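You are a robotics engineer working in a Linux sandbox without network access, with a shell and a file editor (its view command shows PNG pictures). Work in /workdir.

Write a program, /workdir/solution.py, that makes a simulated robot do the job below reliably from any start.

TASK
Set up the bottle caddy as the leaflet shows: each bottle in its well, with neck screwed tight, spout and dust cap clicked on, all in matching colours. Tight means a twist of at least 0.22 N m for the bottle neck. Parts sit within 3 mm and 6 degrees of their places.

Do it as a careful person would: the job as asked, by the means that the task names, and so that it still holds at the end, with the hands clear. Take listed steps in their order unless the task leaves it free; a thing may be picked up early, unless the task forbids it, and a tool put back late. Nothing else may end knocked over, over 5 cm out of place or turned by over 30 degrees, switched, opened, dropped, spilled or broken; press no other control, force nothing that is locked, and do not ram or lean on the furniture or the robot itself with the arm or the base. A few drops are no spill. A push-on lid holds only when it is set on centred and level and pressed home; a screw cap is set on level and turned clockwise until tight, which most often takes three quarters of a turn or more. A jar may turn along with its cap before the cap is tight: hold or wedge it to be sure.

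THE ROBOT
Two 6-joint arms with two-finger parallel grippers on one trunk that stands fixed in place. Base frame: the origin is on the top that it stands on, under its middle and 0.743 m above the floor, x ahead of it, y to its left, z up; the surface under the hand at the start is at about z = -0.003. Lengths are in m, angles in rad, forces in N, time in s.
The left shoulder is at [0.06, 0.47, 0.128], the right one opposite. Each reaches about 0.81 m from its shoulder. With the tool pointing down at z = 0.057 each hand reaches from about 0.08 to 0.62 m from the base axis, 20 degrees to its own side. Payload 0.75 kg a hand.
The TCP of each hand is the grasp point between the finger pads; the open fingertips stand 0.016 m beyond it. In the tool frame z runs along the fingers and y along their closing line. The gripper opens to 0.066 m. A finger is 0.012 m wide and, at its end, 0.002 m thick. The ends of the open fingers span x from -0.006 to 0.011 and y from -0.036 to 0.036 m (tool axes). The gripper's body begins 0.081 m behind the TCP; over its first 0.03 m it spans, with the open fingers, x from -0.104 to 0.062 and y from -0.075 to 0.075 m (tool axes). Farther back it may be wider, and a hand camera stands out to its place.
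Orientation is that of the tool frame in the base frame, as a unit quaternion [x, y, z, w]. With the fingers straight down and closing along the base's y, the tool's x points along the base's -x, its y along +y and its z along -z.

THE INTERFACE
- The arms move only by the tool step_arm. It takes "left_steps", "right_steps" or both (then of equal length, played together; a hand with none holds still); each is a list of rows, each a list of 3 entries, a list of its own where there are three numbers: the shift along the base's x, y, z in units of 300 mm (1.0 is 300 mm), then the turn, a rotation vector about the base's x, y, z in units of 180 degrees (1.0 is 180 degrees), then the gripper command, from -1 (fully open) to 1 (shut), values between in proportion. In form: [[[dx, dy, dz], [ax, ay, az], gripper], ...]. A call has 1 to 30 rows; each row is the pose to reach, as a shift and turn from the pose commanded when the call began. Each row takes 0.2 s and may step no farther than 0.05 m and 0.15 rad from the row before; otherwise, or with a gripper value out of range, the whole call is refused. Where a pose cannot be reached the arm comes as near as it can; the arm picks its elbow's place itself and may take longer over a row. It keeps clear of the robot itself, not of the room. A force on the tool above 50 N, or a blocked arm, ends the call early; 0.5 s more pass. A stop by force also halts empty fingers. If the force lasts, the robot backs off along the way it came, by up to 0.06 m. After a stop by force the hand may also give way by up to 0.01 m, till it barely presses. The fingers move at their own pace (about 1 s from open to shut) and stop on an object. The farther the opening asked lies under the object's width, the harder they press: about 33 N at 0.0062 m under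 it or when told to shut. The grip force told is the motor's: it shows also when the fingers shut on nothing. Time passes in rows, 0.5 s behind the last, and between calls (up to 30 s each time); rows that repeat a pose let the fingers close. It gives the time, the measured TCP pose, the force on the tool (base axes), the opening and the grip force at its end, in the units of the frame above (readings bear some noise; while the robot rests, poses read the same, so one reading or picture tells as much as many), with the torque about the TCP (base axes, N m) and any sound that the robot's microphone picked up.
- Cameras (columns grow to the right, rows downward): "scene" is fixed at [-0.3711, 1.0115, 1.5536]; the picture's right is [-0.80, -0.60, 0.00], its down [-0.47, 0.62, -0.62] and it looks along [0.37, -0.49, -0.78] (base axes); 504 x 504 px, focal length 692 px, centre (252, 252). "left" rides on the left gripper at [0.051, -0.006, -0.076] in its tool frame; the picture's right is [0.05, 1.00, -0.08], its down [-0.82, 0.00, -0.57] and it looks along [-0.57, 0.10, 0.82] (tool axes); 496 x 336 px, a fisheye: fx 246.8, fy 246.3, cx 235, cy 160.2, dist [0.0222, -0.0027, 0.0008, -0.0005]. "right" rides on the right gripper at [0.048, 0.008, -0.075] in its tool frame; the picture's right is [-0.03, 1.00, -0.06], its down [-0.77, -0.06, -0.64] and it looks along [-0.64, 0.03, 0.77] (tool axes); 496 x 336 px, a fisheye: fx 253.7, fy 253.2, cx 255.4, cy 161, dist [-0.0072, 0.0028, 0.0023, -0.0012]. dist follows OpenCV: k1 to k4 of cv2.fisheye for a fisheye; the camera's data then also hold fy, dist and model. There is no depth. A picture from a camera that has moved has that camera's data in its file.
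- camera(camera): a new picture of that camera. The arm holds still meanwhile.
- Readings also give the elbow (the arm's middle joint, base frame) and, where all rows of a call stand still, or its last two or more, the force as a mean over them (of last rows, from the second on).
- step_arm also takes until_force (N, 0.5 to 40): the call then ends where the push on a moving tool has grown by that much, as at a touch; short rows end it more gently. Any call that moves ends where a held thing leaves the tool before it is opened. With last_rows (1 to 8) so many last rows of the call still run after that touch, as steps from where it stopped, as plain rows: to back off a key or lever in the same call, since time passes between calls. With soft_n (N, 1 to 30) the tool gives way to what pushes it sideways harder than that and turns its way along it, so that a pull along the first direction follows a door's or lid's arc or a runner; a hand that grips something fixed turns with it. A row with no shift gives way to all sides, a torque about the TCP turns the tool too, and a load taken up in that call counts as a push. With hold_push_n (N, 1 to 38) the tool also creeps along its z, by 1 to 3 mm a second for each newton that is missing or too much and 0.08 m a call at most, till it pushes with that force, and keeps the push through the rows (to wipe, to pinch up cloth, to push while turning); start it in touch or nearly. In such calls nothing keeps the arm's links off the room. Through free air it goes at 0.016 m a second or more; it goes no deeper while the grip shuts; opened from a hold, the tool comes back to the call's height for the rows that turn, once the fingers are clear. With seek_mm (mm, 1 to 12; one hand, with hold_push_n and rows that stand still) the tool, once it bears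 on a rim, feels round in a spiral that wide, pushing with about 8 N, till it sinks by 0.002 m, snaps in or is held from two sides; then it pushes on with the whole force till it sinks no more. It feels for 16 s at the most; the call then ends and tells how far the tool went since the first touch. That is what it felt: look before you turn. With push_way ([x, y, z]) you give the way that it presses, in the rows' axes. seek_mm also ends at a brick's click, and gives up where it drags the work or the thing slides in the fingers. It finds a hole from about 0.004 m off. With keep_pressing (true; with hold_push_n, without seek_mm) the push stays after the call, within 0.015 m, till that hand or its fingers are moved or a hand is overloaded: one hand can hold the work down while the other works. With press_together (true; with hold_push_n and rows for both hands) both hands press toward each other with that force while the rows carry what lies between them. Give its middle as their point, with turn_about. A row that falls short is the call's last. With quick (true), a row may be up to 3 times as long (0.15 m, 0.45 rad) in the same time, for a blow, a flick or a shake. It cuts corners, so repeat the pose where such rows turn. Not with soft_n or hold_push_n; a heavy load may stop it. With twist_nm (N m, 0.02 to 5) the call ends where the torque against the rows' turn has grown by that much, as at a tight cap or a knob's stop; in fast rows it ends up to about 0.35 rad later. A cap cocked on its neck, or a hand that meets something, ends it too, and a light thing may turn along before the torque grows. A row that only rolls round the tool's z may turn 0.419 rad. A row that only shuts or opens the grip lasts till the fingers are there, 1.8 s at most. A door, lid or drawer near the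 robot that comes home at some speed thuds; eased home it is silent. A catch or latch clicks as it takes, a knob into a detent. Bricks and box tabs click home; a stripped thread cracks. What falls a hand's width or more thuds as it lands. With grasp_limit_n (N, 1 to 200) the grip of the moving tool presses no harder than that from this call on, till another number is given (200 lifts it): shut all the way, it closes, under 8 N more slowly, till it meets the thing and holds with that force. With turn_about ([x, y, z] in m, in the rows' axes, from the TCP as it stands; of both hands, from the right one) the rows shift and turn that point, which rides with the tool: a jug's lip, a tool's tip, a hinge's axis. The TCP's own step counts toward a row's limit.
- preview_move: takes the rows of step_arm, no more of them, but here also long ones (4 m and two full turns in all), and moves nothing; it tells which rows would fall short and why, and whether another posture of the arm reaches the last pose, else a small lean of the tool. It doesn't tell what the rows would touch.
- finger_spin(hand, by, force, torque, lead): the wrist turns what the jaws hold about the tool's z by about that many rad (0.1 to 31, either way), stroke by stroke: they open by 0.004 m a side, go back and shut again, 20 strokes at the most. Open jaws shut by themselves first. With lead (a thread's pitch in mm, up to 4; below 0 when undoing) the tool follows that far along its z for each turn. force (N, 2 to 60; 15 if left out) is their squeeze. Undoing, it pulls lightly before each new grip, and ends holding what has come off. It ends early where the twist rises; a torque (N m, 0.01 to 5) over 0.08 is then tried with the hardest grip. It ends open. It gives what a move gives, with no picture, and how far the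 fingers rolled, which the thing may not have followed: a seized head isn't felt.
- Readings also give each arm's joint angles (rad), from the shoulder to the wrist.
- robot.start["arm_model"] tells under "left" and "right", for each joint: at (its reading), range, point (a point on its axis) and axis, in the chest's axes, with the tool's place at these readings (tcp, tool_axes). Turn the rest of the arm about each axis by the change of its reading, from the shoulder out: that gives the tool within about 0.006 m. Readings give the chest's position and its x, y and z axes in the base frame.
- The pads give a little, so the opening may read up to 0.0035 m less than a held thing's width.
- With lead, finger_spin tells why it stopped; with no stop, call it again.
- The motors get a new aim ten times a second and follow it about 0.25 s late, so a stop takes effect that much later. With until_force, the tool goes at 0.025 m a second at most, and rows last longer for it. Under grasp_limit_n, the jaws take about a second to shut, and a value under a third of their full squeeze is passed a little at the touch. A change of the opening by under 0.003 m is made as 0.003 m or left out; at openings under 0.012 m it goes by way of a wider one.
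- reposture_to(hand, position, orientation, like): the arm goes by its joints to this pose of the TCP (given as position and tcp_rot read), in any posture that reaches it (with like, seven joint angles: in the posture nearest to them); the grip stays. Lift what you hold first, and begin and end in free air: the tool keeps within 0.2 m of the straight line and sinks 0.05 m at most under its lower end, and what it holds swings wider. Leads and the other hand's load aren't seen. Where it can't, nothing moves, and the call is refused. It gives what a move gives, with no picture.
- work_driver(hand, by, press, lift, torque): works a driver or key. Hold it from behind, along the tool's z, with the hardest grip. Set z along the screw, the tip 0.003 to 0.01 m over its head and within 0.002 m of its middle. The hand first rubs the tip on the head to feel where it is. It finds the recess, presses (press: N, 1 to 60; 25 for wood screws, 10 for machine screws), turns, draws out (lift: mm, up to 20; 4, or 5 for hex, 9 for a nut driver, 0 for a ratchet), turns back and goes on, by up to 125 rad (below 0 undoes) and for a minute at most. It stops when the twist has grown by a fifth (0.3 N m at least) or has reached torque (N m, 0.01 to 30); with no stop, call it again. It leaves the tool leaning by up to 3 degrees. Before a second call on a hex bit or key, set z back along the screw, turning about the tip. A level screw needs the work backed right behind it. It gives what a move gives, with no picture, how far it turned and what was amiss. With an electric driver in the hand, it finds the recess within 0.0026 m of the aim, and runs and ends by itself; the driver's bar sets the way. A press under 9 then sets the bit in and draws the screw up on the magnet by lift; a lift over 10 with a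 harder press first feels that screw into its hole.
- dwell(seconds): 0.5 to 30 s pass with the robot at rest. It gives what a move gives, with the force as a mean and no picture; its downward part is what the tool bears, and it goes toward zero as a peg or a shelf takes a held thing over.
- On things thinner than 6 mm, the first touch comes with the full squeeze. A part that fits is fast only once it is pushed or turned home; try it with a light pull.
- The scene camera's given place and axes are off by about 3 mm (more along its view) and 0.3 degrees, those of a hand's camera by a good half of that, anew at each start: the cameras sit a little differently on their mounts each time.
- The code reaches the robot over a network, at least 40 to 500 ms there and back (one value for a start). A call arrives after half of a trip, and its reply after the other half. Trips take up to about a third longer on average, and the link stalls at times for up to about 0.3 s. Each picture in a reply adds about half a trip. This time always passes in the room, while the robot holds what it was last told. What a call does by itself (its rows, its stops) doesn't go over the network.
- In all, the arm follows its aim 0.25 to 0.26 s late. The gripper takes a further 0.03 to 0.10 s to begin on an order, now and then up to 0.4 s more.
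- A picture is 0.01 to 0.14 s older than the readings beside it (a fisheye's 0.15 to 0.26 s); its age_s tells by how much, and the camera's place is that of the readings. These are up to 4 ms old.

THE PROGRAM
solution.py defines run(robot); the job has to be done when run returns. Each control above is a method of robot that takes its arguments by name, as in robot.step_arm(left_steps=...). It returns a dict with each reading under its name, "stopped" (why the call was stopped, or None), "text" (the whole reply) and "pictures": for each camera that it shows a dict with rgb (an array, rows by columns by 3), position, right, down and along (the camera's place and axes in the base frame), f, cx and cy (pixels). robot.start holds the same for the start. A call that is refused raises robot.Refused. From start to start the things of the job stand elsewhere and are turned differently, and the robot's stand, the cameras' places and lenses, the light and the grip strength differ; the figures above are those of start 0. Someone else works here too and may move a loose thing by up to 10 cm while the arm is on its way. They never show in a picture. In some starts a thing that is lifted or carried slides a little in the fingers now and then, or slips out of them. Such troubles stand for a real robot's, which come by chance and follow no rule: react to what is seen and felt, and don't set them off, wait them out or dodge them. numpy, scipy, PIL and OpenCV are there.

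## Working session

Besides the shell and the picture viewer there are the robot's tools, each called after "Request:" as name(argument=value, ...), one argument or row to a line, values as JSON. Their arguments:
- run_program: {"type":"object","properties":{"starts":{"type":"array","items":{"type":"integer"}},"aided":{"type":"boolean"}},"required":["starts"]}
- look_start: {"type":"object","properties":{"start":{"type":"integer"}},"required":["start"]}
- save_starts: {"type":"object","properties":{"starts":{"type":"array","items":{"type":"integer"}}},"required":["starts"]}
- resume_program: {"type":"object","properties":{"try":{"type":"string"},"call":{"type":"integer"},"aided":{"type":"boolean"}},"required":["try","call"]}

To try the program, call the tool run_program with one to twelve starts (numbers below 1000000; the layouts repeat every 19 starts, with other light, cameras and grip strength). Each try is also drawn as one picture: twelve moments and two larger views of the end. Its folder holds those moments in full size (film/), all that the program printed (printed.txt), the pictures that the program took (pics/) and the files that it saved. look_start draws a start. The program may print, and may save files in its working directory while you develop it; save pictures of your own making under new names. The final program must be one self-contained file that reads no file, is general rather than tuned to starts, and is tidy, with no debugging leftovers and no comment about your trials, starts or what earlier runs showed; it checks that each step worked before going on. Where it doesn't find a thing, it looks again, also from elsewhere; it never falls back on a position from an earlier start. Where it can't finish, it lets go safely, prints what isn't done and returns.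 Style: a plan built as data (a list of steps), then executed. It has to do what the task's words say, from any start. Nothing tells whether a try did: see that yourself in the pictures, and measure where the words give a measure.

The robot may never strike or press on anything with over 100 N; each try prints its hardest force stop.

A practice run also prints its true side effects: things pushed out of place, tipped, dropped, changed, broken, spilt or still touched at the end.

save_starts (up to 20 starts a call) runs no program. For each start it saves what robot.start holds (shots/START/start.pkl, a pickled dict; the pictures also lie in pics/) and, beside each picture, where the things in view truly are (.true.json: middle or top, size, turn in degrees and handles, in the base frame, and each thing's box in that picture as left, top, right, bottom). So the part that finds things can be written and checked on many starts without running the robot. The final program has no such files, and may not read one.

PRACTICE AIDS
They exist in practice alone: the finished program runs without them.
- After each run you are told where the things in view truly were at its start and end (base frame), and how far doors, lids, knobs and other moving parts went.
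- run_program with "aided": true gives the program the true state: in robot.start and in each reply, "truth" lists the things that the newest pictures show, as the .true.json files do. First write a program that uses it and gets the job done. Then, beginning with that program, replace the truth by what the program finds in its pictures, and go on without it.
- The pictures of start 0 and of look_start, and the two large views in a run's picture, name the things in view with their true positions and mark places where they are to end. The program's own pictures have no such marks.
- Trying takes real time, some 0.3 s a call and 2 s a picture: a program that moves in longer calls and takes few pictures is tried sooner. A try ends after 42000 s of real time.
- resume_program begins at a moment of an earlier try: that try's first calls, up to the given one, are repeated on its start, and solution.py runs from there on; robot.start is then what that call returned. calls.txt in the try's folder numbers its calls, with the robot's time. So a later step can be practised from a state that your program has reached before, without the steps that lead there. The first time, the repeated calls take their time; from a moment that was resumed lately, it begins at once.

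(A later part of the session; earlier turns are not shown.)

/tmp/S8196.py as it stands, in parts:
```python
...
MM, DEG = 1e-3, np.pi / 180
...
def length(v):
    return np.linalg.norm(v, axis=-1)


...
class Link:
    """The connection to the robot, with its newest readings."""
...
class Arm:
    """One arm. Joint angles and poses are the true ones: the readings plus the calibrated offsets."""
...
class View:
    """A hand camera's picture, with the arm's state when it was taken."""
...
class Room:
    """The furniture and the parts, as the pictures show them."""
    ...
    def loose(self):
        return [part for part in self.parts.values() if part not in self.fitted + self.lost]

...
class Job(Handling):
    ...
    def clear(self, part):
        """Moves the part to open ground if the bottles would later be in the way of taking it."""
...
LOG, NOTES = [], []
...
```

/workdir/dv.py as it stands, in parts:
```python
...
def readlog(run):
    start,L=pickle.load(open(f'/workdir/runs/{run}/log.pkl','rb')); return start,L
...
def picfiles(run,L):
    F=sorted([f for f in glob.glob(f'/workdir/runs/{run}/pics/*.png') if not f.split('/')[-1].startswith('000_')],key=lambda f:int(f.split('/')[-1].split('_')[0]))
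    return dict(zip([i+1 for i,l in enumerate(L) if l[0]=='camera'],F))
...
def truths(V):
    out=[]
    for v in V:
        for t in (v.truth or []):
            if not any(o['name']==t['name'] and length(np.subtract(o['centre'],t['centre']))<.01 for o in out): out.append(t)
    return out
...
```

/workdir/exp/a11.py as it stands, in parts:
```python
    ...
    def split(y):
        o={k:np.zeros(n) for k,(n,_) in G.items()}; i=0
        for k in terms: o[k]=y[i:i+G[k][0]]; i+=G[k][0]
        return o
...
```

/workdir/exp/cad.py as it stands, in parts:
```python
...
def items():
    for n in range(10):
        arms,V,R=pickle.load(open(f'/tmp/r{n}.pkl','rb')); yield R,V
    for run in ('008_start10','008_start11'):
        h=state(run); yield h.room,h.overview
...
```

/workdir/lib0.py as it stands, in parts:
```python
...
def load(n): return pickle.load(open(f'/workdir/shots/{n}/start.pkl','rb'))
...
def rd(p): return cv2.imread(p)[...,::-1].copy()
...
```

```bash
cd /workdir && cat src/80_job.py src/90_plan.py src/40_calib.py; cat sub.py build.py dev_tail.py
```

```text
# ---------------------------------------------------------------- the job

TIGHT = 0.38  # N m: the 0.22 that the neck needs, the wrist's own friction and a margin
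PITCH = 4.0 * MM
ASIDES = np.vstack([np.zeros(3), 1.5 * COMPASS[::8], 2.4 * COMPASS[4::8], 3 * COMPASS[::8]]) * MM  # where a seat is felt for


class Job(Handling):
    """The actions of the plan. Each raises Setback unless it has found that it worked."""

    def clear(self, part):
        """Moves the part to open ground if the bottles would later be in the way of taking it."""
        now, later = Transfer(self.room, self.arms, part), Transfer(self.room, self.arms, part)
        later.things = later.things + [self.room.base(Thing(part.kind, colour, part.pose, part.size))[0] for colour in COLOURS]
        if clearance(part.centre[None], np.zeros(1), later.things[-4:], 0.2) > 0.11:
            return
        waiting = min(choice.cost for choice in later.takings(later.fitting) + later.takings(later.relaying))
        choice = min(now.takings(later.relaying), key=lambda choice: choice.cost)
        note("    clear", part, waiting, choice.cost)
        if choice.cost < min(waiting - 2, TOO_AWKWARD):
            self.take(part, choice)
            self.put_down(later.setting_down(choice.arm))

    def insert(self, part):
        """Sets the part into its well, its ring or the part below it."""
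        if part in self.room.fitted:
            return
        choice = self.fetch(part)
        arm, place = choice.arm, choice.place @ choice.tool @ choice.arm.hold
        above = shift(Z * (SEATS[part.kind].depth + 30) * MM) @ place @ inverse(arm.hold)
        self.come_over(arm, above)
        self.reach(arm, above)
        if not any(self.enter(choice, place, aside) for aside in ASIDES[:SEATS[part.kind].tries]):
            raise Setback(f"the {part} does not go in")
        self.let_go(arm, choice.opening, part)
        self.check_seat(part, [self.look(arm)], SEATS[part.kind].loose * MM)

    def check_seat(self, part, views, loose):
        """Makes sure that the part sits centred and level on what takes it, no higher than it may."""
        self.room.count_fitted(part, False)
        base, others = self.room.base(part)
        seat = self.refit(base, views, others, IN_CADDY, (6, 3, 1)) @ inverse(base.pose) @ self.room.seat(part)
        guesses, others = [part, part.at(shift(Z * loose) @ seat)], [base, *(thing for thing in others if thing is not part)]
        found, score = best_of(fit(guess, views, others, [3, 3, 5, 2, 2, 3, 0], (6, 3, 1)) for guess in guesses)
        miss = found.centre - part.at(seat).centre
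        note("    seated", round(score, 2), (miss / MM).round(1), np.arccos(found.axis[2].clip(-1, 1)) / DEG, snap(found, views[0], [base]), truly(self, part))
        if (score < PLAIN or length(miss[:2]) > 4.5 * MM or abs(miss[2] - loose / 2) > loose / 2 + 4.5 * MM
                or found.axis[2] < np.cos(9 * DEG)):
            raise Setback(f"the {part} does not sit right")
        part.pose = pose(seat[:3, :3], found.centre - Z * part.height / 2)
        self.room.follow_caddy(views)
        self.room.count_fitted(part, True)

    def tighten(self, part):
        """Turns the neck clockwise, stroke by stroke, till it resists with the torque asked for."""
        choice, arc = Approach(self.room, self.arms, part, FASTENING["neck"]).turning()
        arm, rise = choice.arm, PITCH * part.size / (2 * np.pi)

        def swing(angle, rise, **options):
            tool, angles = arm.tool(arm.meant), np.linspace(0, angle, 2 + int(abs(angle) / 0.1))[1:]
            screw = shift(np.outer(angles * rise, Z)) @ turn(Z, angles)
            arm.glide(arm.joints_for(tool @ inverse(choice.tool) @ screw @ choice.tool), free=False, **options)

        def turned():
            return (0.3 - gap(arm.pose, part.pose @ choice.tool)[1][2]) % (2 * np.pi) - 0.3

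        self.close_in(part, choice)
        for _ in range(2 + int(15 / arc)):
            arm.grip(0.0, grasp_limit_n=FASTENING["neck"].squeeze)
            with suppress(Setback):
                swing(-arc, rise, twist_nm=0.2)
            note("      stroke", turned(), arc, arm.twist, arm.width / MM, ((arm.pose @ inverse(choice.tool) - part.pose)[:3, 3] / MM).round(1))
            while arm.twist < TIGHT and turned() < arc - 0.1 and arm.width > 42 * MM * part.size:
                swing(-0.04 if arm.twist > 0.2 else -0.08, rise)
                note("      inch", turned(), arm.twist, arm.width / MM)
            tight = arm.twist >= TIGHT and arm.width > 42 * MM * part.size
            part.pose = shift(-Z * turned() * rise) @ part.pose
            arm.start_anew()
            if tight:
                self.let_go(arm, FULL_OPENING, part)
                return self.check_seat(part, [self.look(arm)], 0)
            arm.grip(FULL_OPENING)
            swing(turned(), 0)
            part.pose = self.refit(part, [self.look(arm)], self.room.others(part), STANDING)
            arm.settle(part.pose @ choice.tool)
        raise Setback(f"the {part} does not get tight")

    def click(self, part):
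        """Presses the part down till it is heard to snap home."""
        choice = Approach(self.room, self.arms, part, FASTENING[part.kind]).pressing()
        self.close_in(part, choice)
        choice.arm.grip(0.0, grasp_limit_n=FASTENING[part.kind].squeeze)
        choice.arm.push_till_snap()
        self.let_go(choice.arm, choice.opening)
        note("    clicked", truly(self, part))
        if not self.link.snapped:
            raise Setback(f"the {part} did not click")

    def perform(self, action, part):
        self.link.workpiece = part
        if self.link.snapped:
            return self.free_hands()
        if self.busy.load not in (None, part):
            raise Setback(f"a hand still holds the {self.busy.load}")
        if part in self.room.lost:
            self.survey()
        if part in self.room.lost:
            raise Setback(f"the {part} is nowhere to be seen")
        getattr(self, action)(part)

    def free_hands(self):
        """Sets down what a hand holds, and opens it."""
        for arm in self.arms:
            if arm.load in self.link.clicked:
                arm.load = None
            for _ in range(3):
                if holds_on(arm):
                    with suppress(Setback):
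                        self.put_down(Transfer(self.room, self.arms, arm.load).setting_down(arm))
            if not holds_on(arm) and arm.opening == 0:
                with suppress(Setback):
                    self.let_go(arm, min(FULL_OPENING, arm.width + 0.014))

    def recover(self, part, thorough):
        """After a setback: frees the hands, and sees where the part is and whether it is on its seat."""
        self.busy.shunned = self.busy.shunned[-3:] + [self.busy.pose]
        self.room.setbacks[part] += 1
        self.free_hands()
        if self.link.snapped:
            part.pose = self.room.seat(part)
            return self.room.count_fitted(part, True)
        self.room.count_fitted(part, False)
        if thorough:
            self.survey()
        views = self.locate(part)
        if part not in self.room.lost and length(gap(part.pose, self.room.seat(part))[0]) < 0.025:
            self.check_seat(part, views, SEATS[part.kind].loose * MM)

    def withdraw(self):
        self.free_hands()
        self.travel(self.busy, stance(self.busy, *HOME))
# ---------------------------------------------------------------- the plan

Step = namedtuple("Step", "stage action kind colour")
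LEAFLET = {"bottle": ["insert"], "neck": ["insert", "tighten"], "spout": ["insert", "click"],
           "cap": ["insert", "click"], "jigger": ["insert"]}
PLAN = [Step(0, "clear", kind, colour) for kind, colour in PARTS if kind != "bottle"] + [
    Step(stage, action, kind, colour) for stage, (wanted, actions) in enumerate(LEAFLET.items(), 1)
    for kind, colour in PARTS if kind == wanted for action in actions]
ATTEMPTS = 8


def execute(job, plan):
    """Works through the plan and returns the steps not done. After a setback a part waits till its stage's end."""
    todo, undone, setbacks = list(plan), [], Counter()
    while todo:
        step = todo[0]
        part = job.room.parts[step.kind, step.colour]
        note("STEP", step.action, part, checkpoint(job) if step.stage else "")
        try:
            job.perform(step.action, part)
            todo.remove(step)
        except Setback as setback:
            print(f"{step.action} {part}: {setback}")
            note("SETBACK", step.action, part, setback)
            setbacks[step.stage, part] += 1
            count = setbacks[step.stage, part]
            if isinstance(setback, Surprise) and count < ATTEMPTS:
                continue
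            with suppress(Setback):
                job.recover(part, thorough=count % 3 == 2)
            own = [s for s in plan if s._replace(action=step.action) == step]
            todo = [s for s in todo if s not in own]
            if count < (ATTEMPTS if step.stage else 2):
                todo = sorted(todo + own, key=lambda s: s.stage)
            elif step.stage:
                undone += own[own.index(step):] + [s for s in todo if s.colour == step.colour]
                todo = [s for s in todo if s not in undone]
    return undone


def run(robot):
    job, undone = Job(robot), [step for step in PLAN if step.stage]
    try:
        job.survey()
        undone = execute(job, PLAN)
        job.withdraw()
    except Setback as setback:
        print(setback)
    print("Not done: " + ", ".join(f"{s.action} {s.colour} {s.kind}" for s in undone) if undone else "The caddy is set up.")
# ---------------------------------------------------------------- calibration

def match_features(views):
    """Picture number and bearing of every feature, and the pairs of features that look alike."""
    sift = cv2.SIFT_create(nfeatures=900, contrastThreshold=0.012, enable_precise_upscale=True)
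    bearings, looks = [], []
    for view in views:
        keys, look = sift.detectAndCompute(cv2.cvtColor(view.rgb, cv2.COLOR_RGB2GRAY), view.clear_mask())
        look = np.zeros((0, 128), np.float32) if look is None else look
        bearings.append(view.bearings(np.array([key.pt for key in keys]).reshape(-1, 2)))
        looks.append(np.sqrt(look / (look.sum(1, keepdims=True) + 1e-9)))
    first = np.cumsum([0] + [len(look) for look in looks])
    pairs = []
    for i, j in itertools.combinations([k for k, look in enumerate(looks) if len(look) > 1], 2):
        unlike = 1 - looks[i] @ looks[j].T
        best, nearest = unlike.argmin(1), np.partition(unlike, 1, axis=1)
        good = np.flatnonzero((nearest[:, 0] < 0.6 * nearest[:, 1]) & (unlike.argmin(0)[best] == np.arange(len(best))))
        pairs.append(np.column_stack([good + first[i], best[good] + first[j]]))
    return np.repeat(np.arange(len(views)), np.diff(first)), np.vstack(bearings), np.vstack(pairs)


def intersect(eyes, rays, track):
    """The point nearest to the rays of each track, and by what angle each ray misses its point."""
    across = np.eye(3) - rays[:, :, None] * rays[:, None, :]
    gather = coo_matrix((np.ones(len(track)), (track, np.arange(len(track))))).tocsr()
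    normal = (gather @ across.reshape(-1, 9)).reshape(-1, 3, 3) + 1e-9 * np.eye(3)
    points = np.linalg.solve(normal, (gather @ dot(across, eyes[:, None]))[..., None])[..., 0]
    return points, unit(points[track] - eyes) - rays


def mount_from_fingertips(arm, views):
    """The camera's mount, shifted so that the corners of the open fingertips lie where the pictures show them."""
    view, inward = views[0], np.array([1, -1])
    tips = np.array([8.3, 0, 16]) * MM - np.outer(inward, Y) * (np.mean([v.width for v in views]) / 2 + 0.25 * MM)
    patch = np.stack(np.meshgrid(*[np.arange(-24, 24, 0.25)] * 2), -1)
    corners = []
    for expected, way in zip(view.pixels(carry(inverse(arm.told_mount), tips)), inward):
        grey = cv2.GaussianBlur(np.mean([v.colours(expected + patch).mean(2) for v in views], 0), (0, 0), 1)
        finger = patch[grey < np.percentile(grey, [2, 70]).mean()]
        corners.append(expected + finger[np.argsort(finger @ [way, -1])[-6:]].mean(0))
    step = solve(lambda x: view.pixels(carry(inverse(shift(x) @ arm.told_mount), tips)) - corners,
                 np.zeros(3), [3 * MM] * 3, [100] * 3, 0.3)
    note("tips", (step / MM).round(1), (view.pixels(carry(inverse(shift(step) @ arm.told_mount), tips)) - corners).ravel().round(1))
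    return shift(step) @ arm.told_mount


def calibrate(arms, views):
    """Finds the joint offsets and camera mounts under which the pictures agree. Returns the points seen."""
    source, bearings, pairs = match_features(views)
    owner = np.array([arms.index(view.arm) for view in views])
    readings = np.array([view.reading for view in views])
    spread = np.tile(np.r_[np.array([0.7, 0.7, 0.7, 4, 3, 3]) * DEG, [0.05 * MM] * 3, [0.3 * DEG] * 3, [2 * MM] * 3], 2)
    mounts = [mount_from_fingertips(arm, [view for view in views if view.arm is arm]) for arm in arms]

    def sights(x, features):
        cameras = np.empty((len(views), 4, 4))
        for k, (arm, own) in enumerate(zip(arms, x.reshape(2, 15))):
            tools = shift(own[12:] - arm.footing) @ arm.tool(readings[owner == k] + own[:6])
            cameras[owner == k] = nudged(tools, own[6:12]) @ mounts[k]
        cameras = cameras[source[features]]
        return cameras[:, :3, 3], dot(cameras[:, :3, :3], bearings[features, None])

    def skew_miss(x):
        (eye_a, ray_a), (eye_b, ray_b) = sights(x, pairs[:, 0]), sights(x, pairs[:, 1])
        base = unit(eye_b - eye_a)
        side_a, side_b = np.cross(base, ray_a), np.cross(base, ray_b)
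        return (dot(side_a, ray_b) / np.sqrt(dot(side_a, side_a) + dot(side_b, side_b) + 1e-9))[:, None]

    def agreeing(x, limit):
        points, miss = intersect(*sights(x, pairs.ravel()), np.arange(pairs.size) // 2)
        return pairs[(length(miss).reshape(-1, 2).max(1) < limit) & (length(points) < 2)]

    x = np.zeros(30)
    pairs = agreeing(x, 8 * DEG)
    x = solve(skew_miss, x, spread, np.geomspace(0.08, 0.003, 12), 0.004)
    pairs = agreeing(x, 0.006)
    label = connected_components(coo_matrix((np.ones(len(pairs)), pairs.T), (len(source),) * 2), directed=False)[1]
    features = np.unique(pairs)
    for limit in (0.03, 0.008, 0.005):
        track = np.unique(label[features], return_inverse=True)[1]
        features = features[length(intersect(*sights(x, features), track)[1]) < limit]
        features = features[np.bincount(label[features])[label[features]] > 1]
        if len(features) < 300:
            raise Setback("the pictures show too little to calibrate the arms")
        track = np.unique(label[features], return_inverse=True)[1]
        x = solve(lambda x: intersect(*sights(x, features), track)[1], x, spread, [0.003] * 2, 0.003)
    for arm, own, mount in zip(arms, x.reshape(2, 15), mounts):
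        arm.meant = arm.meant + own[:6] - arm.offset
        arm.offset, arm.mount, arm.footing = own[:6], nudged(np.eye(4), own[6:12]) @ mount, own[12:]
    for view in views:
        view.place()
    points, miss = intersect(*sights(x, features), track)
    note("calib", len(pairs), (owner[source[pairs[:, 0]]] != owner[source[pairs[:, 1]]]).sum(), len(features), np.median(length(miss)) * 230, "\n", (x.reshape(2, 15) / np.r_[[DEG] * 6, [MM] * 3, [DEG] * 3, [MM] * 3]).round(2))
    return points[np.bincount(track) > 2]
import glob
def sub(p,a,b):
    p=p if '.' in p else glob.glob(f'/workdir/src/{p}*')[0]
    s=open(p).read(); assert s.count(a)==1,(p,s.count(a),a[:60]); open(p,'w').write(s.replace(a,b))
def cut(p,a,z,b):
    "replace from a up to (not including) z"
    p=p if '.' in p else glob.glob(f'/workdir/src/{p}*')[0]
    s=open(p).read(); assert s.count(a)==1,(p,s.count(a),a[:60]); i=s.index(a); j=s.index(z,i+1) if z else len(s); open(p,'w').write(s[:i]+b+s[j:])
"""build.py [experiment.py] -> development solution.py ; build.py final -> clean solution.py"""
import sys, glob, re
def source(): return "\n\n".join(open(f).read() for f in sorted(glob.glob('/workdir/src/*.py')))
def dev(exp=None): 
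    s=source()
    if 'def run(' not in s: s+="\ndef run(robot): pass\n"
    return s+("\n\n"+open(exp).read() if exp else "")+open('/workdir/dev_tail.py').read()
if __name__=='__main__':
    if sys.argv[1:]==['final']: s="".join(l for l in source().splitlines(True) if not re.match(r'\s*note\(',l))
    else: s=dev(*sys.argv[1:])
    compile(s,'solution.py','exec'); open('/workdir/solution.py','w').write(s); print(len(s.splitlines()),'lines')


# ---- development only
import pickle, time, traceback
np.set_printoptions(precision=4, suppress=True, linewidth=200)
LOG, NOTES = [], []
def note(*a):
    NOTES.append(f"[{len(LOG)}] " + " ".join(f"{x:.4g}" if isinstance(x, float) else str(x) for x in a))
    if ECHO: print(NOTES[-1])
ECHO = DRY = False
SNAPS = []
def snap(t, v, others, n=256):
    r = min(t.reach * 1.3 * v.focal[0] / length(t.centre - v.eye), 168); s = n / 2 / r; c = v.project(t.centre)
    if r == 168: c = np.array([np.clip(c[0], 168, 328), 168]) if t.kind != "caddy" else np.array([250, 168])
    im = cv2.warpAffine((255 * (v.rgb / 255) ** .8).astype("u1"), np.array([[s, 0, n / 2 - s * c[0]], [0, s, n / 2 - s * c[1]]]), (n, n), flags=cv2.INTER_CUBIC)
    e = outline(t, v, others)
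    for p, k in zip(e.pixels, e.coloured): cv2.circle(im, tuple((((p - c) * s + n / 2) * 8).round().astype(int).tolist()), 5, (0, 0, 255) if k else (255, 0, 255), -1, cv2.LINE_AA, 3)
    cv2.putText(im, f"{len(SNAPS)} [{len(LOG)}] {t.kind}", (2, 12), 0, .42, (0, 255, 255)); SNAPS.append(cv2.imencode(".jpg", im, [1, 92])[1]); return f"#{len(SNAPS) - 1}"
def checkpoint(h):
    if DRY: return
    robot, h.link.robot = h.link.robot, None
    class P(pickle.Pickler):
        def persistent_id(s, o):
            if isinstance(o, type) and globals().get(o.__name__) is o and o.__module__ == Link.__module__: return o.__name__
            if isinstance(o, np.ndarray) and o.dtype == np.uint8 and o.ndim == 3: return cv2.imencode(".jpg", o, [1, 95])[1].tobytes()
            if isinstance(o, Shape): return next((("shape", k) for k, v in SHAPES.items() if v is o), None)
    with open(f"state_{len(LOG)}.pkl", "wb") as f: P(f).dump(h)
    h.link.robot = robot; h.overview = None; return f"checkpoint {len(LOG)}"
def restore(data, robot=None):
    import io
    class U(pickle.Unpickler):
        def persistent_load(s, p): return globals()[p] if isinstance(p, str) else SHAPES[p[1]] if isinstance(p, tuple) else cv2.imdecode(np.frombuffer(p, "u1"), 1)
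    h = U(io.BytesIO(data)).load()
    if not hasattr(h.room, "guards"):
        h.room.guards = [fixture("guard", ARM_GUARD, shift(a.shoulder * [1, 1, 0])) for a in h.arms]; h.room.blanks = []
    if not hasattr(h.link, "clicked"):
        h.link.clicked, h.link.workpiece, h.room.setbacks, h.room.misses = set(getattr(h.room, "fastened", [])), None, Counter(), Counter()
    if robot: h.link.robot = robot; h.link.reading = robot.start if "left_position" in robot.start else h.link.reading
    return h
def truly(h, part):
    if "truth" not in h.link.reading: return ""
    c = (part.at(h.busy.pose @ h.busy.hold) if h.busy.load is part else part).centre; h.look(h.busy)
    return [(t["name"].split()[-1], (np.array(t["centre"]) * 1e3).round().astype(int).tolist(), t["tilt"]) for t in h.link.reading["truth"] if length(np.array(t["centre"])[:2] - c[:2]) < 0.03], (c / MM).round(1)
def extra(o):
    return [l for l in o["text"].split("\n") if not l.startswith(("left_", "right_", "chest", "clock", "taken")) and "allow a turn" not in l]
class Recorder:
    def __init__(s, robot):
        s.robot, s.start, s.Refused = robot, robot.start, robot.Refused
    def __getattr__(s, name):
        def call(**kw):
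            try: o = getattr(s.robot, name)(**kw)
            except s.Refused as e:
                LOG.append((name, kw, str(e), time.time())); raise
            LOG.append((name, kw, {**o, "pictures": {c: {k: v for k, v in p.items() if k != "rgb"} for c, p in o["pictures"].items()}}, time.time()))
            e = [l for l in extra(o) if "so far" not in l]
            if e: note("   robot:", name, e)
            return o
        return call
_run = globals().get("experiment") or run
def run(robot):
    t = time.time(); c = time.process_time()
    try: _run(Recorder(robot))
    except Exception:
        note(traceback.format_exc()); print(traceback.format_exc()[-600:])
    finally:
        note("real", time.time() - t, "cpu", time.process_time() - c)
        pickle.dump((robot.start, LOG), open("log.pkl", "wb")); pickle.dump(SNAPS, open("snaps.pkl", "wb")); open("notes.txt", "w").write("\n".join(NOTES) + "\n")
```

```bash
cd /workdir && cat exp/det.py exp/dry.py dv.py; ls runs | tr '\n' ' '; ls /tmp/*.pkl; cat exp/hfit3.py exp/hdata.py; df -h /workdir | tail -1
```

```text
from dv import *
S.ECHO=False
for n in map(int,sys.argv[1:]):
    link,arms,V,P=cached(f'007_start{n}'); S.ECHO=False; S.calibrate=lambda *a:P; t=time.time(); S.NOTES.clear(); R=Room(arms,V); pickle.dump((arms,V,R),open(f'/tmp/r{n}.pkl','wb'))
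    print(n,round(time.time()-t),round(R.caddy.size,3),' '.join(x.split()[4][1:4] for x in S.NOTES if 'found' in x),''.join(c[0] for c in R.wells),[str(p) for p in R.lost],flush=True)
from dv import *
S.ECHO=False; S.DRY=True; S.JOINT_DROOP*=0; S.JOINT_PLAY*=0
S.fit=lambda t,*a,**k:(t.at(t.pose),.9); S.Room.missing=lambda s,v:[]; S.colour_share=lambda *a:1.; S.snap=lambda *a:''; S.open_end=lambda *a:1.
class Dry:
    class Refused(Exception): pass
    def __init__(s,n):
        s.start=readlog(f'007_start{n}')[0]; s.start.pop('truth',0); s.r=dict(s.start,text=''); l=Link(s); s.a={k:Arm(l,k) for k in('left','right')}; l.reading=s.r; s.t=0; s.turned={}; s.h=None; s.calls=0; s.pics=0
    def put(s,k,T):
        a=s.a[k]; s.r[k+'_position']=T[:3,3]; s.r[k+'_tcp_rot']=Rotation.from_matrix(T[:3,:3]).as_quat(); s.r[k+'_joint angles']=np.insert(a.joints_for(T)*[-a.sign,1,1,-a.sign,1,-a.sign],2,0)
    def reposture_to(s,hand,position,orientation,like): s.t+=1; s.put(hand,pose(Rotation.from_quat(orientation).as_matrix(),position)); return {**s.r,'stopped':None,'text':''}
    def step_arm(s,**kw):
        text=''; s.calls+=1; S.LOG.append(0)
        for k,a in s.a.items():
            if k+'_steps' not in kw: continue
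            R=kw[k+'_steps']; assert 0<len(R)<=30; P=np.array([[0,0,0]]+[r[0] for r in R])*.3; Q=Rotation.from_rotvec(np.array([[0,0,0]]+[r[1] for r in R])*np.pi)
            assert length(np.diff(P,axis=0)).max()<.05 and (Q[1:]*Q[:-1].inv()).magnitude().max()<.15,'row too long'
            m,w,g=R[-1]; s.t+=len(R)*.2+.9; T=a.read_pose(); T=pose(turn(w,np.pi)[:3,:3]@T[:3,:3],T[:3,3]+np.array(m)*.3); s.put(k,T); wd=(1-g)*.033; s.r[k+'_moment']=np.zeros(3)
            if g==1:
                p=s.part; wd=CARRYING[p.kind].width*MM*p.size
                if p in s.h.room.fitted:
                    if p.kind=='neck':
                        s.turned[p]=s.turned.get(p,0)+(-w[2]*np.pi+.3)%(2*np.pi)-.3; s.r[k+'_moment']=-T[:3,2]*(.1+.4*(s.turned[p]>9.6))
                    elif m[2]<0: text='snap'
            s.r[k+'_gripper_width']=wd
        return {**s.r,'stopped':None,'text':text}
    def camera(s,camera):
        s.t+=.5; s.pics+=1; a=s.a[camera]; C=a.read_pose()@a.told_mount
        return {'pictures':{camera:{**s.start['pictures'][camera],'position':C[:3,3],'right':C[:3,0],'down':C[:3,1],'along':C[:3,2]}}}
def dry(n,hook=None):
    r=Dry(n); S.NOTES.clear(); S.LOG.clear(); h=r.h=Job(r); t=time.time()
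    for a in h.arms: h.travel(a,stance(a,*HOME))
    h.room=pickle.load(open(f'/tmp/r{n}.pkl','rb'))[2]
    if hook: hook(h)
    for name in ('clear','insert','tighten','click'):
        def f(part,g=getattr(h,name)): r.part=part; return g(part)
        setattr(h,name,f)
    try: u=execute(h,PLAN); h.withdraw()
    finally: open(f'/tmp/dry{n}.txt','w').write('\n'.join(S.NOTES))
    print(n,'undone',len(u),'sim',round(r.t),'cpu',round(time.time()-t),'calls',r.calls,'pics',r.pics,'takes',sum('took' in x for x in S.NOTES),flush=True); return h
if __name__=='__main__':
    for n in map(int,sys.argv[1:]): dry(n)
import sys, importlib
sys.path.insert(0,'/workdir')
import build, os
open(f'/tmp/S{os.getpid()}.py','w').write(build.dev(os.environ.get('EXP')))
sys.path.insert(0,'/tmp'); S=importlib.import_module(f'S{os.getpid()}'); S.ECHO=True
sys.modules['S']=S
for _v in list(vars(S).values()):
    if isinstance(_v,type) and _v.__module__==S.__name__: _v.__module__='S'
from lib0 import load, save, truth0, rd, grid, plot, pickle, json
globals().update({k:v for k,v in vars(S).items() if not k.startswith('__')})
def readlog(run):
    start,L=pickle.load(open(f'/workdir/runs/{run}/log.pkl','rb')); return start,L
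class Done(BaseException): pass
class Replay:
    class Refused(Exception): pass
    def __init__(s,run,upto=10**9): s.run=run; s.start,s.L=readlog(run); s.i=0; s.upto=upto; s.files=picfiles(run,s.L)
    def __getattr__(s,name):
        if name.startswith('__'): raise AttributeError(name)
        def call(**kw):
            if s.i>=min(len(s.L),s.upto): raise Done()
            n,k,o,t=s.L[s.i]; s.i+=1; S.LOG.append(s.L[s.i-1])
            if n!=name or set(k)!=set(kw) or k.get('camera')!=kw.get('camera'): print('DIVERGED',s.i,n,name); raise Done()
            if isinstance(o,str): raise s.Refused(o)
            return {**o,'pictures':{c:{**p,'rgb':rd(s.files[s.i])} for c,p in o['pictures'].items()}}
        return call

import glob,types
def picfiles(run,L):
    F=sorted([f for f in glob.glob(f'/workdir/runs/{run}/pics/*.png') if not f.split('/')[-1].startswith('000_')],key=lambda f:int(f.split('/')[-1].split('_')[0]))
    return dict(zip([i+1 for i,l in enumerate(L) if l[0]=='camera'],F))
def allviews(run,ncal=20):
    start,L=readlog(run); F=picfiles(run,L); link=Link(types.SimpleNamespace(start=start)); arms=[Arm(link,'left'),Arm(link,'right')]; V=[]
    for i,(n,k,o,t) in enumerate(L):
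        if isinstance(o,str): continue
        if 'left_position' in o: link.reading=o
        if n=='camera' and k['camera']!='scene' and i+1 in F:
            a=arms[k['camera']=='right']; v=View(a,{**o['pictures'][a.side],'rgb':rd(F[i+1])}); v.i=i+1; v.read=link.reading; v.truth=o.get('truth'); V.append(v)
    P=calibrate(arms,V[:ncal])
    for v in V: v.place()
    return link,arms,V,P
def ortho(v,T,xr,zr,ppm=5,g=10):
    "rectify onto plane x-z of T, mm"
    x,z=np.meshgrid(np.arange(xr[0],xr[1],1/ppm),np.arange(zr[1],zr[0],-1/ppm))
    im=cv2.remap(v.rgb,v.project(carry(T,np.stack([x,0*x,z],-1).reshape(-1,3)*MM)).reshape(x.shape+(2,)).astype('f4'),None,cv2.INTER_CUBIC); im=(255*(im/255)**.75).astype('u1')
    for a in range(-500,500,g):
        for b in range(-500,500,g): cv2.circle(im,(round((a-xr[0])*ppm),round((zr[1]-b)*ppm)),1,(255,0,255) if a==0 or b==0 else (0,0,255),-1)
        if a%(2*g)==0: cv2.putText(im,str(a),(round((a-xr[0])*ppm)-8,12),0,.38,(0,0,255)); cv2.putText(im,str(a),(0,round((zr[1]-a)*ppm)+4),0,.38,(0,0,255))
    return im
class Fake:
    "kinematic stand-in"
    class Refused(Exception): pass
    def __init__(s,n): s.start=load(n); s.r=dict(s.start); l=Link(s); s.a={k:Arm(l,k) for k in('left','right')}; l.reading=s.r; s.rows=0
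    def step_arm(s,**kw):
        for k,a in s.a.items():
            if k+'_steps' in kw:
                m,w,g=kw[k+'_steps'][-1]; s.rows+=len(kw[k+'_steps']); T=a.read_pose(); T=pose(turn(w,np.pi)[:3,:3]@T[:3,:3],T[:3,3]+np.array(m)*.3)
                s.r[k+'_position']=T[:3,3]; s.r[k+'_tcp_rot']=Rotation.from_matrix(T[:3,:3]).as_quat(); s.r[k+'_joint angles']=np.insert(a.joints_for(T)*[-a.sign,1,1,-a.sign,1,-a.sign],2,0)
        return {**s.r,'stopped':None}
    def camera(s,camera): return {'pictures':s.start['pictures']}
def cached(run,n=32):
    f=f'/tmp/c_{run}.pkl'
    if not os.path.exists(f):
        S.ECHO=False; pickle.dump(allviews(run,n),open(f,'wb')); S.ECHO=True
    return pickle.load(open(f,'rb'))
def truths(V):
    out=[]
    for v in V:
        for t in (v.truth or []):
            if not any(o['name']==t['name'] and length(np.subtract(o['centre'],t['centre']))<.01 for o in out): out.append(t)
    return out
def draw(v,things,others=(),s=1,im=None):
    im=cv2.resize((255*(v.rgb/255)**.8).astype('u1'),None,fx=s,fy=s,interpolation=cv2.INTER_CUBIC) if im is None else im
    for t in things:
        e=outline(t,v,[o for o in others if o is not t])
        for p,c in zip(e.pixels,e.coloured): cv2.circle(im,tuple(((p+.5)*s).astype(int).tolist()),int(s>2),(0,0,255) if c else (255,0,255),-1)
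    return im
def zoom(v,t,others=(),n=240,more=()):
    r=t.reach*1.25*v.focal[0]/length(t.centre-v.eye); s=n/2/r; im=draw(v,[t,*more],others,s); c=((v.project(t.centre)+.5)*s); return cv2.getRectSubPix(im,(n,n),tuple(c.round()+.5))
def topdraw(pic,things):
    im=pic.clip(0,255).astype('u1').copy()
    for t in things:
        for p in t.world(t.shape.rings[:,:3]): cv2.circle(im,tuple(((p-GRID[0,0])[:2]/CELL).round().astype(int).tolist()),0,(0,0,255))
    return im.transpose(1,0,2)[::-1,::-1]
def state(run,n=None):
    F=sorted(glob.glob(f'/workdir/runs/{run}/state_*.pkl'),key=lambda f:int(f.split('_')[-1][:-4]))
    return restore(open(F[0] if n is None else f'/workdir/runs/{run}/state_{n}.pkl','rb').read())
def viewsof(run,h,lo=0,hi=10**9):
    start,L=readlog(run); F=picfiles(run,L); V={}; h.link.reading=start
    for i,(n,k,o,t) in enumerate(L):
        if isinstance(o,str): continue
        if 'left_position' in o: h.link.reading=o
        if n=='camera' and k['camera']!='scene' and i+1 in F and lo<=i+1<=hi:
            a=h.arms[k['camera']=='right']; v=View(a,{**o['pictures'][a.side],'rgb':rd(F[i+1])}); v.read=h.link.reading; v.truth=o.get('truth'); v.qr=a.read_joints(); V[i+1]=v
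    return V
def snaps(run,ids,n=5):
    s=pickle.load(open(f'/workdir/runs/{run}/snaps.pkl','rb')); return [cv2.imdecode(s[i],1) for i in ids if i<len(s)]
def pics(run,ids,s=.6):
    start,L=readlog(run); F=picfiles(run,L); out=[]
    for i in ids:
        if i in F:
            im=cv2.resize((255*(rd(F[i])/255)**.8).astype('u1'),None,fx=s,fy=s,interpolation=cv2.INTER_AREA); cv2.putText(im,f"{i} {L[i-1][1]['camera'][0]}",(2,14),0,.5,(0,255,255)); out.append(im)
    return out
def crop(run,ids,r=80,s=1.3):
    st,L=readlog(run); F=picfiles(run,L); out=[]
    for i in ids:
        if i in F:
            im=cv2.resize(rd(F[i])[160-r:160+r,245-r:245+r],None,fx=s,fy=s,interpolation=cv2.INTER_CUBIC); cv2.putText(im,str(i),(2,14),0,.5,(0,255,255)); out.append(im)
    return out
002_start3 003_start3 004_start0 004_start3 004_start9 005_start3 006_start3 007_start0 007_start1 007_start2 007_start3 007_start4 007_start5 007_start6 007_start7 007_start8 007_start9 008_start0 008_start10 008_start11 008_start4 009_start0 010_start0 011_start0 012_start0 012_start10 012_start4 013_start0 013_start10 013_start4 014_start4 015_start4 016_start4 017_start4 018_start4 019_start4 020_start4 021_start4 022_start4 023_start4 024_start0 024_start10 024_start4 025_start0 025_start1 025_start4 026_start4 027_start1 028_start0 028_start4 028_start6 028_start9 029_start20 029_start21 029_start22 029_start24 029_start26 029_start27 029_start29 029_start30 /tmp/bias.pkl
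/tmp/c_007_start0.pkl
/tmp/c_007_start1.pkl
/tmp/c_007_start2.pkl
/tmp/c_007_start3.pkl
/tmp/c_007_start4.pkl
/tmp/c_007_start5.pkl
/tmp/c_007_start6.pkl
/tmp/c_007_start7.pkl
/tmp/c_007_start8.pkl
/tmp/c_007_start9.pkl
/tmp/caplab.pkl
/tmp/caps.pkl
/tmp/eps.pkl
/tmp/p0.pkl
/tmp/p1.pkl
/tmp/p2.pkl
/tmp/p3.pkl
/tmp/p4.pkl
/tmp/p5.pkl
/tmp/p6.pkl
/tmp/p7.pkl
/tmp/p8.pkl
/tmp/p9.pkl
/tmp/pr.pkl
/tmp/r0.pkl
/tmp/r1.pkl
/tmp/r2.pkl
/tmp/r3.pkl
/tmp/r4.pkl
/tmp/r5.pkl
/tmp/r6.pkl
/tmp/r7.pkl
/tmp/r8.pkl
/tmp/r9.pkl
import sys,time; sys.path.insert(0,'exp')
from hfit import *
t0=time.time()
for e in E:
    k=e['key'][0]; p,H,nom=prior(e); R=e['room']; base,others=R.base(p); m=SURE; txt=[]; e0=None; bad=False; on=False
    for i in e['holds']+e['after']:
        v=e['V'][i]; p.pose=v.tool@H; on|=i in e['bases']; n=len(S.NOTES)
        f,sc=find_held(p,v,[base] if on else [],m); wide=len(S.NOTES)>n; jump=length(f.centre-p.centre)/MM; rot=np.arccos(min(1,f.axis@p.axis))/DEG
        if sc>FOUND/2: H=inverse(v.tool)@f.pose; m=max(sc,.9*m)
        v.load=p; v.hold=H
        if i in e['bases']: base,sb=fit(base,[v],others,IN_CADDY,(9,5,2,1))
        t=tr(v,k,f.centre)
        if not t or length(t['centre']-f.centre)>.04: txt.append(f"{i}{'*'*wide} {sc:.2f}?"); continue
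        err=(f.centre-t['centre'])/MM; dt=np.arccos(f.axis[2])/DEG-t['tilt']
        if jump>4 or rot>8 or abs(dt)>7 or abs(err[2])>7: bad=True
        txt.append(f"{i}{'*'*wide} {sc:.2f}"+(f" J{jump:.0f}/{rot:.0f}d" if jump>3 or rot>6 else '')+f" z{err[2]:.0f} t{dt:.0f}")
    print(e['run'][-1],p,f"l{e['lean']:.0f}",' | '.join(txt) if bad else f"ok wide {sum('*' in x for x in txt)}/{len(txt)}")
print(time.time()-t0)
"collect grasp episodes: views before the grip, reading at the grip, hold views"
from dv import *
import re
S.ECHO=False; E=[]
for run in sys.argv[1:]:
    N=open(f'runs/{run}/notes.txt').read().split('\n'); st,L=readlog(run); cp=None; ep=None; refs=[]; eps=[]
    for l in N:
        w=l.split()
        if len(w)<3 or not w[0].startswith('['): continue
        try: i=int(w[0][1:-1])
        except: continue
        if w[1]=='STEP': cp=i if 'checkpoint' in l else None; ep=None
        if w[1]=='choice': lean=float(w[-1])
        if w[1]=='refit': refs.append(i)
        if w[1]=='took' and cp: ep=dict(run=run,cp=cp,i=i,key=(w[3],w[2]),lean=lean,before=refs[-3:],holds=[],bases=[],after=[]); eps.append(ep); low=False
        if ep and w[1]=='hold': ep['after' if low else 'holds'].append(i)
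        if ep and w[1]=='refit' and not low and ep['holds'][-1:]==[i]: ep['bases'].append(i)
        if ep and w[1]=='lower': low=True
    for e in eps:
        pass
        h=state(run,e['cp']); h.overview=None; h.room.picture=None; ids=e['before']+e['holds']+e['after']; V=viewsof(run,h,min(ids),max(ids)); e['V']={i:V[i] for i in ids}; e['room']=h.room
        a=V[ids[0]].arm; h.link.reading=L[e['i']-1][2]; e['tool']=a.pose; h.link.reading=L[e['i']-2][2] if 'left_position' in L[e['i']-2][2] else h.link.reading; e['tool0']=a.pose; E.append(e)
pickle.dump(E,open('/tmp/eps.pkl','wb')); print(len(E))
/dev/vda        252G  5.6G   76G   7% /
```

```bash
cd /workdir && cat >> dv.py <<'EOF'
def surveyed(run):
    "first 32 views of a run, calibrated"
    f=f'/tmp/s_{run}.pkl'
    if not os.path.exists(f):
        start,L=readlog(run); F=picfiles(run,L); link=Link(types.SimpleNamespace(start=start)); arms=[Arm(link,'left'),Arm(link,'right')]; V=[]
        for i,(n,k,o,t) in enumerate(L):
            if isinstance(o,str): continue
            if 'left_position' in o: link.reading=o
            if n=='camera' and i+1 in F:
                a=arms[k['camera']=='right']; v=View(a,{**o['pictures'][a.side],'rgb':rd(F[i+1])}); v.i=i+1; v.truth=o.get('truth'); V.append(v)
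                if len(V)==32: break
        e=S.ECHO; S.ECHO=False; P=CALIBRATE(arms,V); S.ECHO=e; link.robot=None; pickle.dump((arms,V,P),open(f,'wb'))
    return pickle.load(open(f,'rb'))
CALIBRATE=calibrate
EOF
cat > exp/lying.py <<'EOF'
from dv import *
S.ECHO=False
for run in sys.argv[1:]:
    arms,V,P=surveyed(run); T=truths(V); z0=min(t['centre'][2] for t in T if 'cap' in t['name'])
    print(run,len(T),[(t['name'].replace('dust ','').replace('pouring ',''),round((t['centre'][2]-z0)*1e3),t['tilt']) for t in T if 'spout' in t['name'] or 'cap' in t['name']])
print(T[0]); print([t['name'] for t in T])
EOF
./py exp/lying.py 029_start20 029_start21 029_start22 029_start24 029_start26 029_start27 029_start29 029_start30
```

```text
029_start20 16 [('pour spout', 4, 90), ('cap', 0, 91), ('pour spout', 4, 90), ('cap', 0, 91), ('pour spout', 4, 90), ('cap', 0, 91), ('pour spout', 17, 90)]
029_start21 17 [('pour spout', 5, 90), ('cap', 0, 91), ('pour spout', 5, 90), ('cap', 14, 92), ('pour spout', 5, 90), ('cap', 0, 91), ('pour spout', 5, 90), ('cap', 0, 91)]
029_start22 16 [('pour spout', 5, 90), ('cap', 14, 92), ('pour spout', 5, 90), ('cap', 0, 91), ('pour spout', 19, 90), ('cap', 0, 91), ('pour spout', 5, 90)]
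029_start24 17 [('pour spout', 4, 90), ('cap', 0, 91), ('pour spout', 4, 90), ('cap', 0, 91), ('pour spout', 4, 90), ('cap', 0, 91), ('pour spout', 4, 90), ('cap', 0, 91)]
029_start26 16 [('pour spout', 5, 90), ('cap', 0, 91), ('pour spout', 5, 90), ('cap', 0, 91), ('pour spout', 5, 90), ('cap', 0, 91), ('pour spout', 5, 90)]
029_start27 16 [('pour spout', 4, 90), ('cap', 0, 91), ('pour spout', 4, 90), ('cap', 0, 91), ('pour spout', 4, 90), ('cap', 0, 91), ('pour spout', 4, 90)]
029_start29 17 [('pour spout', 4, 90), ('cap', 0, 91), ('pour spout', 4, 90), ('cap', 0, 91), ('pour spout', 4, 90), ('cap', 0, 91), ('pour spout', 4, 90), ('cap', 0, 91)]
029_start30 18 [('pour spout', 4, 90), ('cap', 0, 91), ('pour spout', 5, 90), ('cap', 0, 91), ('pour spout', 4, 90), ('cap', 0, 91), ('pour spout', 5, 90), ('cap', 1, 92)]
{'name': 'lime bottle', 'centre': [0.353, 0.315, 0.05], 'size': [0.047, 0.047, 0.104], 'yaw': -75.0, 'tilt': 0, 'foot_top_z': [-0.002, 0.102]}
['lime bottle', 'orange bottle', 'hibiscus bottle', 'agave bottle', 'copper jigger', 'bottle neck', 'pour spout', 'dust cap', 'bottle neck', 'pour spout', 'dust cap', 'bottle neck', 'pour spout', 'dust cap', 'bottle neck', 'pour spout', 'dust cap', 'parts holder']
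```

```bash
cd /workdir && cat > exp/det.py <<'EOF'
from dv import *
S.ECHO=False
for run in sys.argv[1:]:
    n=int(run.split('start')[-1])
    arms,V,P=surveyed(run); S.calibrate=lambda *a:P; t=time.time(); S.NOTES.clear(); R=Room(arms,V); pickle.dump((arms,V,R),open(f'/tmp/r{n}.pkl','wb')); T=truths(V)
    open(f'/tmp/det{n}.txt','w').write('\n'.join(S.NOTES))
    sc={' '.join(x.split()[2:4]):x.split()[4][1:4] for x in S.NOTES if 'found' in x}; bad=[]
    if T:
        E={p:min((p.centre-t['centre'] for t in T if t['name'].endswith(p.kind)),key=length) for p in R.loose()}; m=np.median(list(E.values()),0)
        bad=[f"{p} {sc[str(p)]} {((e-m)/MM).round()}" for p,e in E.items() if length(e-m)>6*MM and not(p.kind=='cap' and len(T)==16 and length(e)>.03)]
    print(n,round(time.time()-t),'s',round(R.caddy.size,3),'leaf',[x.split()[2:] for x in S.NOTES if 'leaflet' in x][0],' '.join(sc.values()),[x.split()[3][1:4] for x in S.NOTES if 'rack' in x][2::3],[str(p) for p in R.lost],bad,flush=True)
EOF
(./py exp/det.py 029_start20 029_start21 029_start22 029_start24 007_start{0,1,2,3,4} > /tmp/o1 2>&1 &  ./py exp/det.py 029_start26 029_start27 029_start29 029_start30 007_start{5,6,7,8,9} > /tmp/o2 2>&1; wait); cat /tmp/o1 /tmp/o2
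```

```text
20 32 s 0.933 leaf ['20', '10', '391.9'] .66 .74 .52 .66 .81 .83 .73 .82 .82 .83 .61 .86 .46 .91 .85 .85 .71 ['.63', '.53'] [] ['yellow spout .46 [  2. -24.  -4.]']
21 21 s 1.027 leaf ['18', '15', '445.3'] .82 .79 .77 .66 .81 .88 .84 .88 .82 .79 .83 .74 .60 .73 .77 .91 .82 ['.52', '.54'] [] ['green bottle .82 [-6.  1.  3.]', 'green neck .88 [ 8. -1. -1.]', 'red neck .88 [ 9.  1. -2.]', 'yellow neck .82 [ 6. -2. -1.]', 'red spout .74 [ 6.  2. -2.]', 'yellow spout .60 [ 8.  2. -2.]', 'green cap .73 [-7. -2.  1.]']
22 22 s 1.037 leaf ['15', '34', '494.2'] .62 .77 .01 .66 .83 .87 .75 .83 .76 .83 .77 .65 .75 .85 .84 .92 .70 ['.44', '.45'] ['red bottle'] []
24 23 s 0.952 leaf ['14', '15', '423.1'] .75 .73 .77 .72 .75 .88 .78 .74 .72 .83 .62 .78 .71 .93 .89 .62 .73 ['.66', '.61'] [] ['yellow bottle .72 [-6.  0.  2.]']
0 23 s 1.015 leaf ['16', '13', '429.9'] .76 .83 .57 .73 .76 .82 .77 .82 .77 .79 .77 .76 .71 .91 .82 .55 .65 ['.71', '.58'] [] []
1 25 s 0.933 leaf ['14', '14', '394.5'] .64 .66 .71 .77 .74 .83 .75 .92 .85 .88 .55 .84 .46 .83 .85 .94 .63 ['.62', '.65'] [] ['yellow spout .46 [ -9. -24.  -3.]']
2 23 s 1.03 leaf ['12', '16', '447.8'] .78 .68 .71 .63 .69 .73 .63 .82 .76 .75 .64 .69 .59 .72 .61 .83 .82 ['.49', '.35'] [] ['green bottle .78 [-4.  1.  6.]', 'orange bottle .68 [-2. -2.  7.]', 'green neck .73 [ 9. -2. -1.]', 'red neck .82 [10.  0. -2.]', 'yellow neck .76 [ 7. -3. -0.]', 'orange spout .64 [ 5. -4. -0.]', 'red spout .69 [ 8.  1. -1.]', 'yellow spout .59 [ 9.  2. -0.]', 'green cap .72 [-6.  0.  2.]']
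3 23 s 1.038 leaf ['17', '10', '393.1'] .75 .88 .73 .63 .78 .91 .85 .85 .79 .90 .78 .72 .74 .77 .81 .91 .88 ['.56', '.63'] [] []
4 26 s 1.083 leaf ['14', '12', '398.5'] .85 .70 .87 .77 .63 .84 .83 .88 .80 .89 .76 .81 .67 .81 .82 .78 .82 ['.50', '.46'] [] ['green bottle .85 [ 5. -1.  6.]', 'red bottle .87 [ 3. -0.  6.]', 'yellow cap .82 [ 6.  2. -1.]']
26 24 s 1.082 leaf ['17', '13', '421.8'] .71 .80 .64 .77 .89 .88 .88 .83 .76 .82 .87 .86 .86 .87 .84 .90 .80 ['.60', '.42'] [] []
27 25 s 0.967 leaf ['19', '15', '440.5'] .83 .57 .82 .69 .82 .87 .90 .91 .83 .85 .82 .90 .82 .84 .90 .79 .85 ['.49', '.55'] [] []
29 24 s 1.068 leaf ['16', '14', '446.9'] .35 .80 .78 .68 .80 .85 .86 .93 .83 .87 .85 .90 .80 .86 .95 .95 .41 ['.69', '.58'] [] ['green bottle .35 [8. 4. 1.]', 'red bottle .78 [ 9. -1.  3.]', 'yellow bottle .68 [7. 1. 2.]', 'green neck .85 [-7.  1. -0.]', 'red spout .90 [-7. -1.  0.]', 'green cap .86 [ 6. -2. -2.]', 'red cap .95 [ 7. -3.  1.]', 'yellow cap .41 [11.  1. -1.]']
30 27 s 0.972 leaf ['15', '13', '410.6'] .74 .80 .67 .79 .87 .88 .90 .92 .77 .85 .53 .79 .78 .94 .95 .84 .78 ['.41', '.44'] [] ['orange spout .53 [-20.   4.  -3.]']
5 23 s 0.955 leaf ['13', '15', '425.4'] .82 .77 .81 .70 .87 .89 .84 .66 .85 .81 .66 .82 .80 .82 .88 .94 .80 ['.61', '.61'] [] ['red neck .66 [ 6.  0. -0.]']
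6 24 s 0.959 leaf ['21', '14', '445.3'] .71 .62 .75 .65 .77 .79 .85 .85 .82 .75 .80 .83 .47 .87 .76 .74 .80 ['.50', '.65'] [] []
7 23 s 1.083 leaf ['13', '13', '421.5'] .74 .76 .70 .70 .83 .92 .82 .89 .80 .75 .82 .83 .77 .73 .75 .97 .77 ['.80', '.39'] [] []
8 27 s 0.967 leaf ['15', '16', '442.1'] .60 .59 .68 .62 .90 .85 .86 .93 .83 .86 .80 .87 .73 .90 .89 .83 .80 ['.38', '.48'] [] []
9 54 s 1.028 leaf ['18', '13', '427.3'] .68 .47 .74 .62 .67 .64 .81 .74 .55 .87 .51 .79 .40 .76 .47 .83 .60 ['.53', '.57'] [] ['orange cap .47 [-6.  0. -3.]']
```

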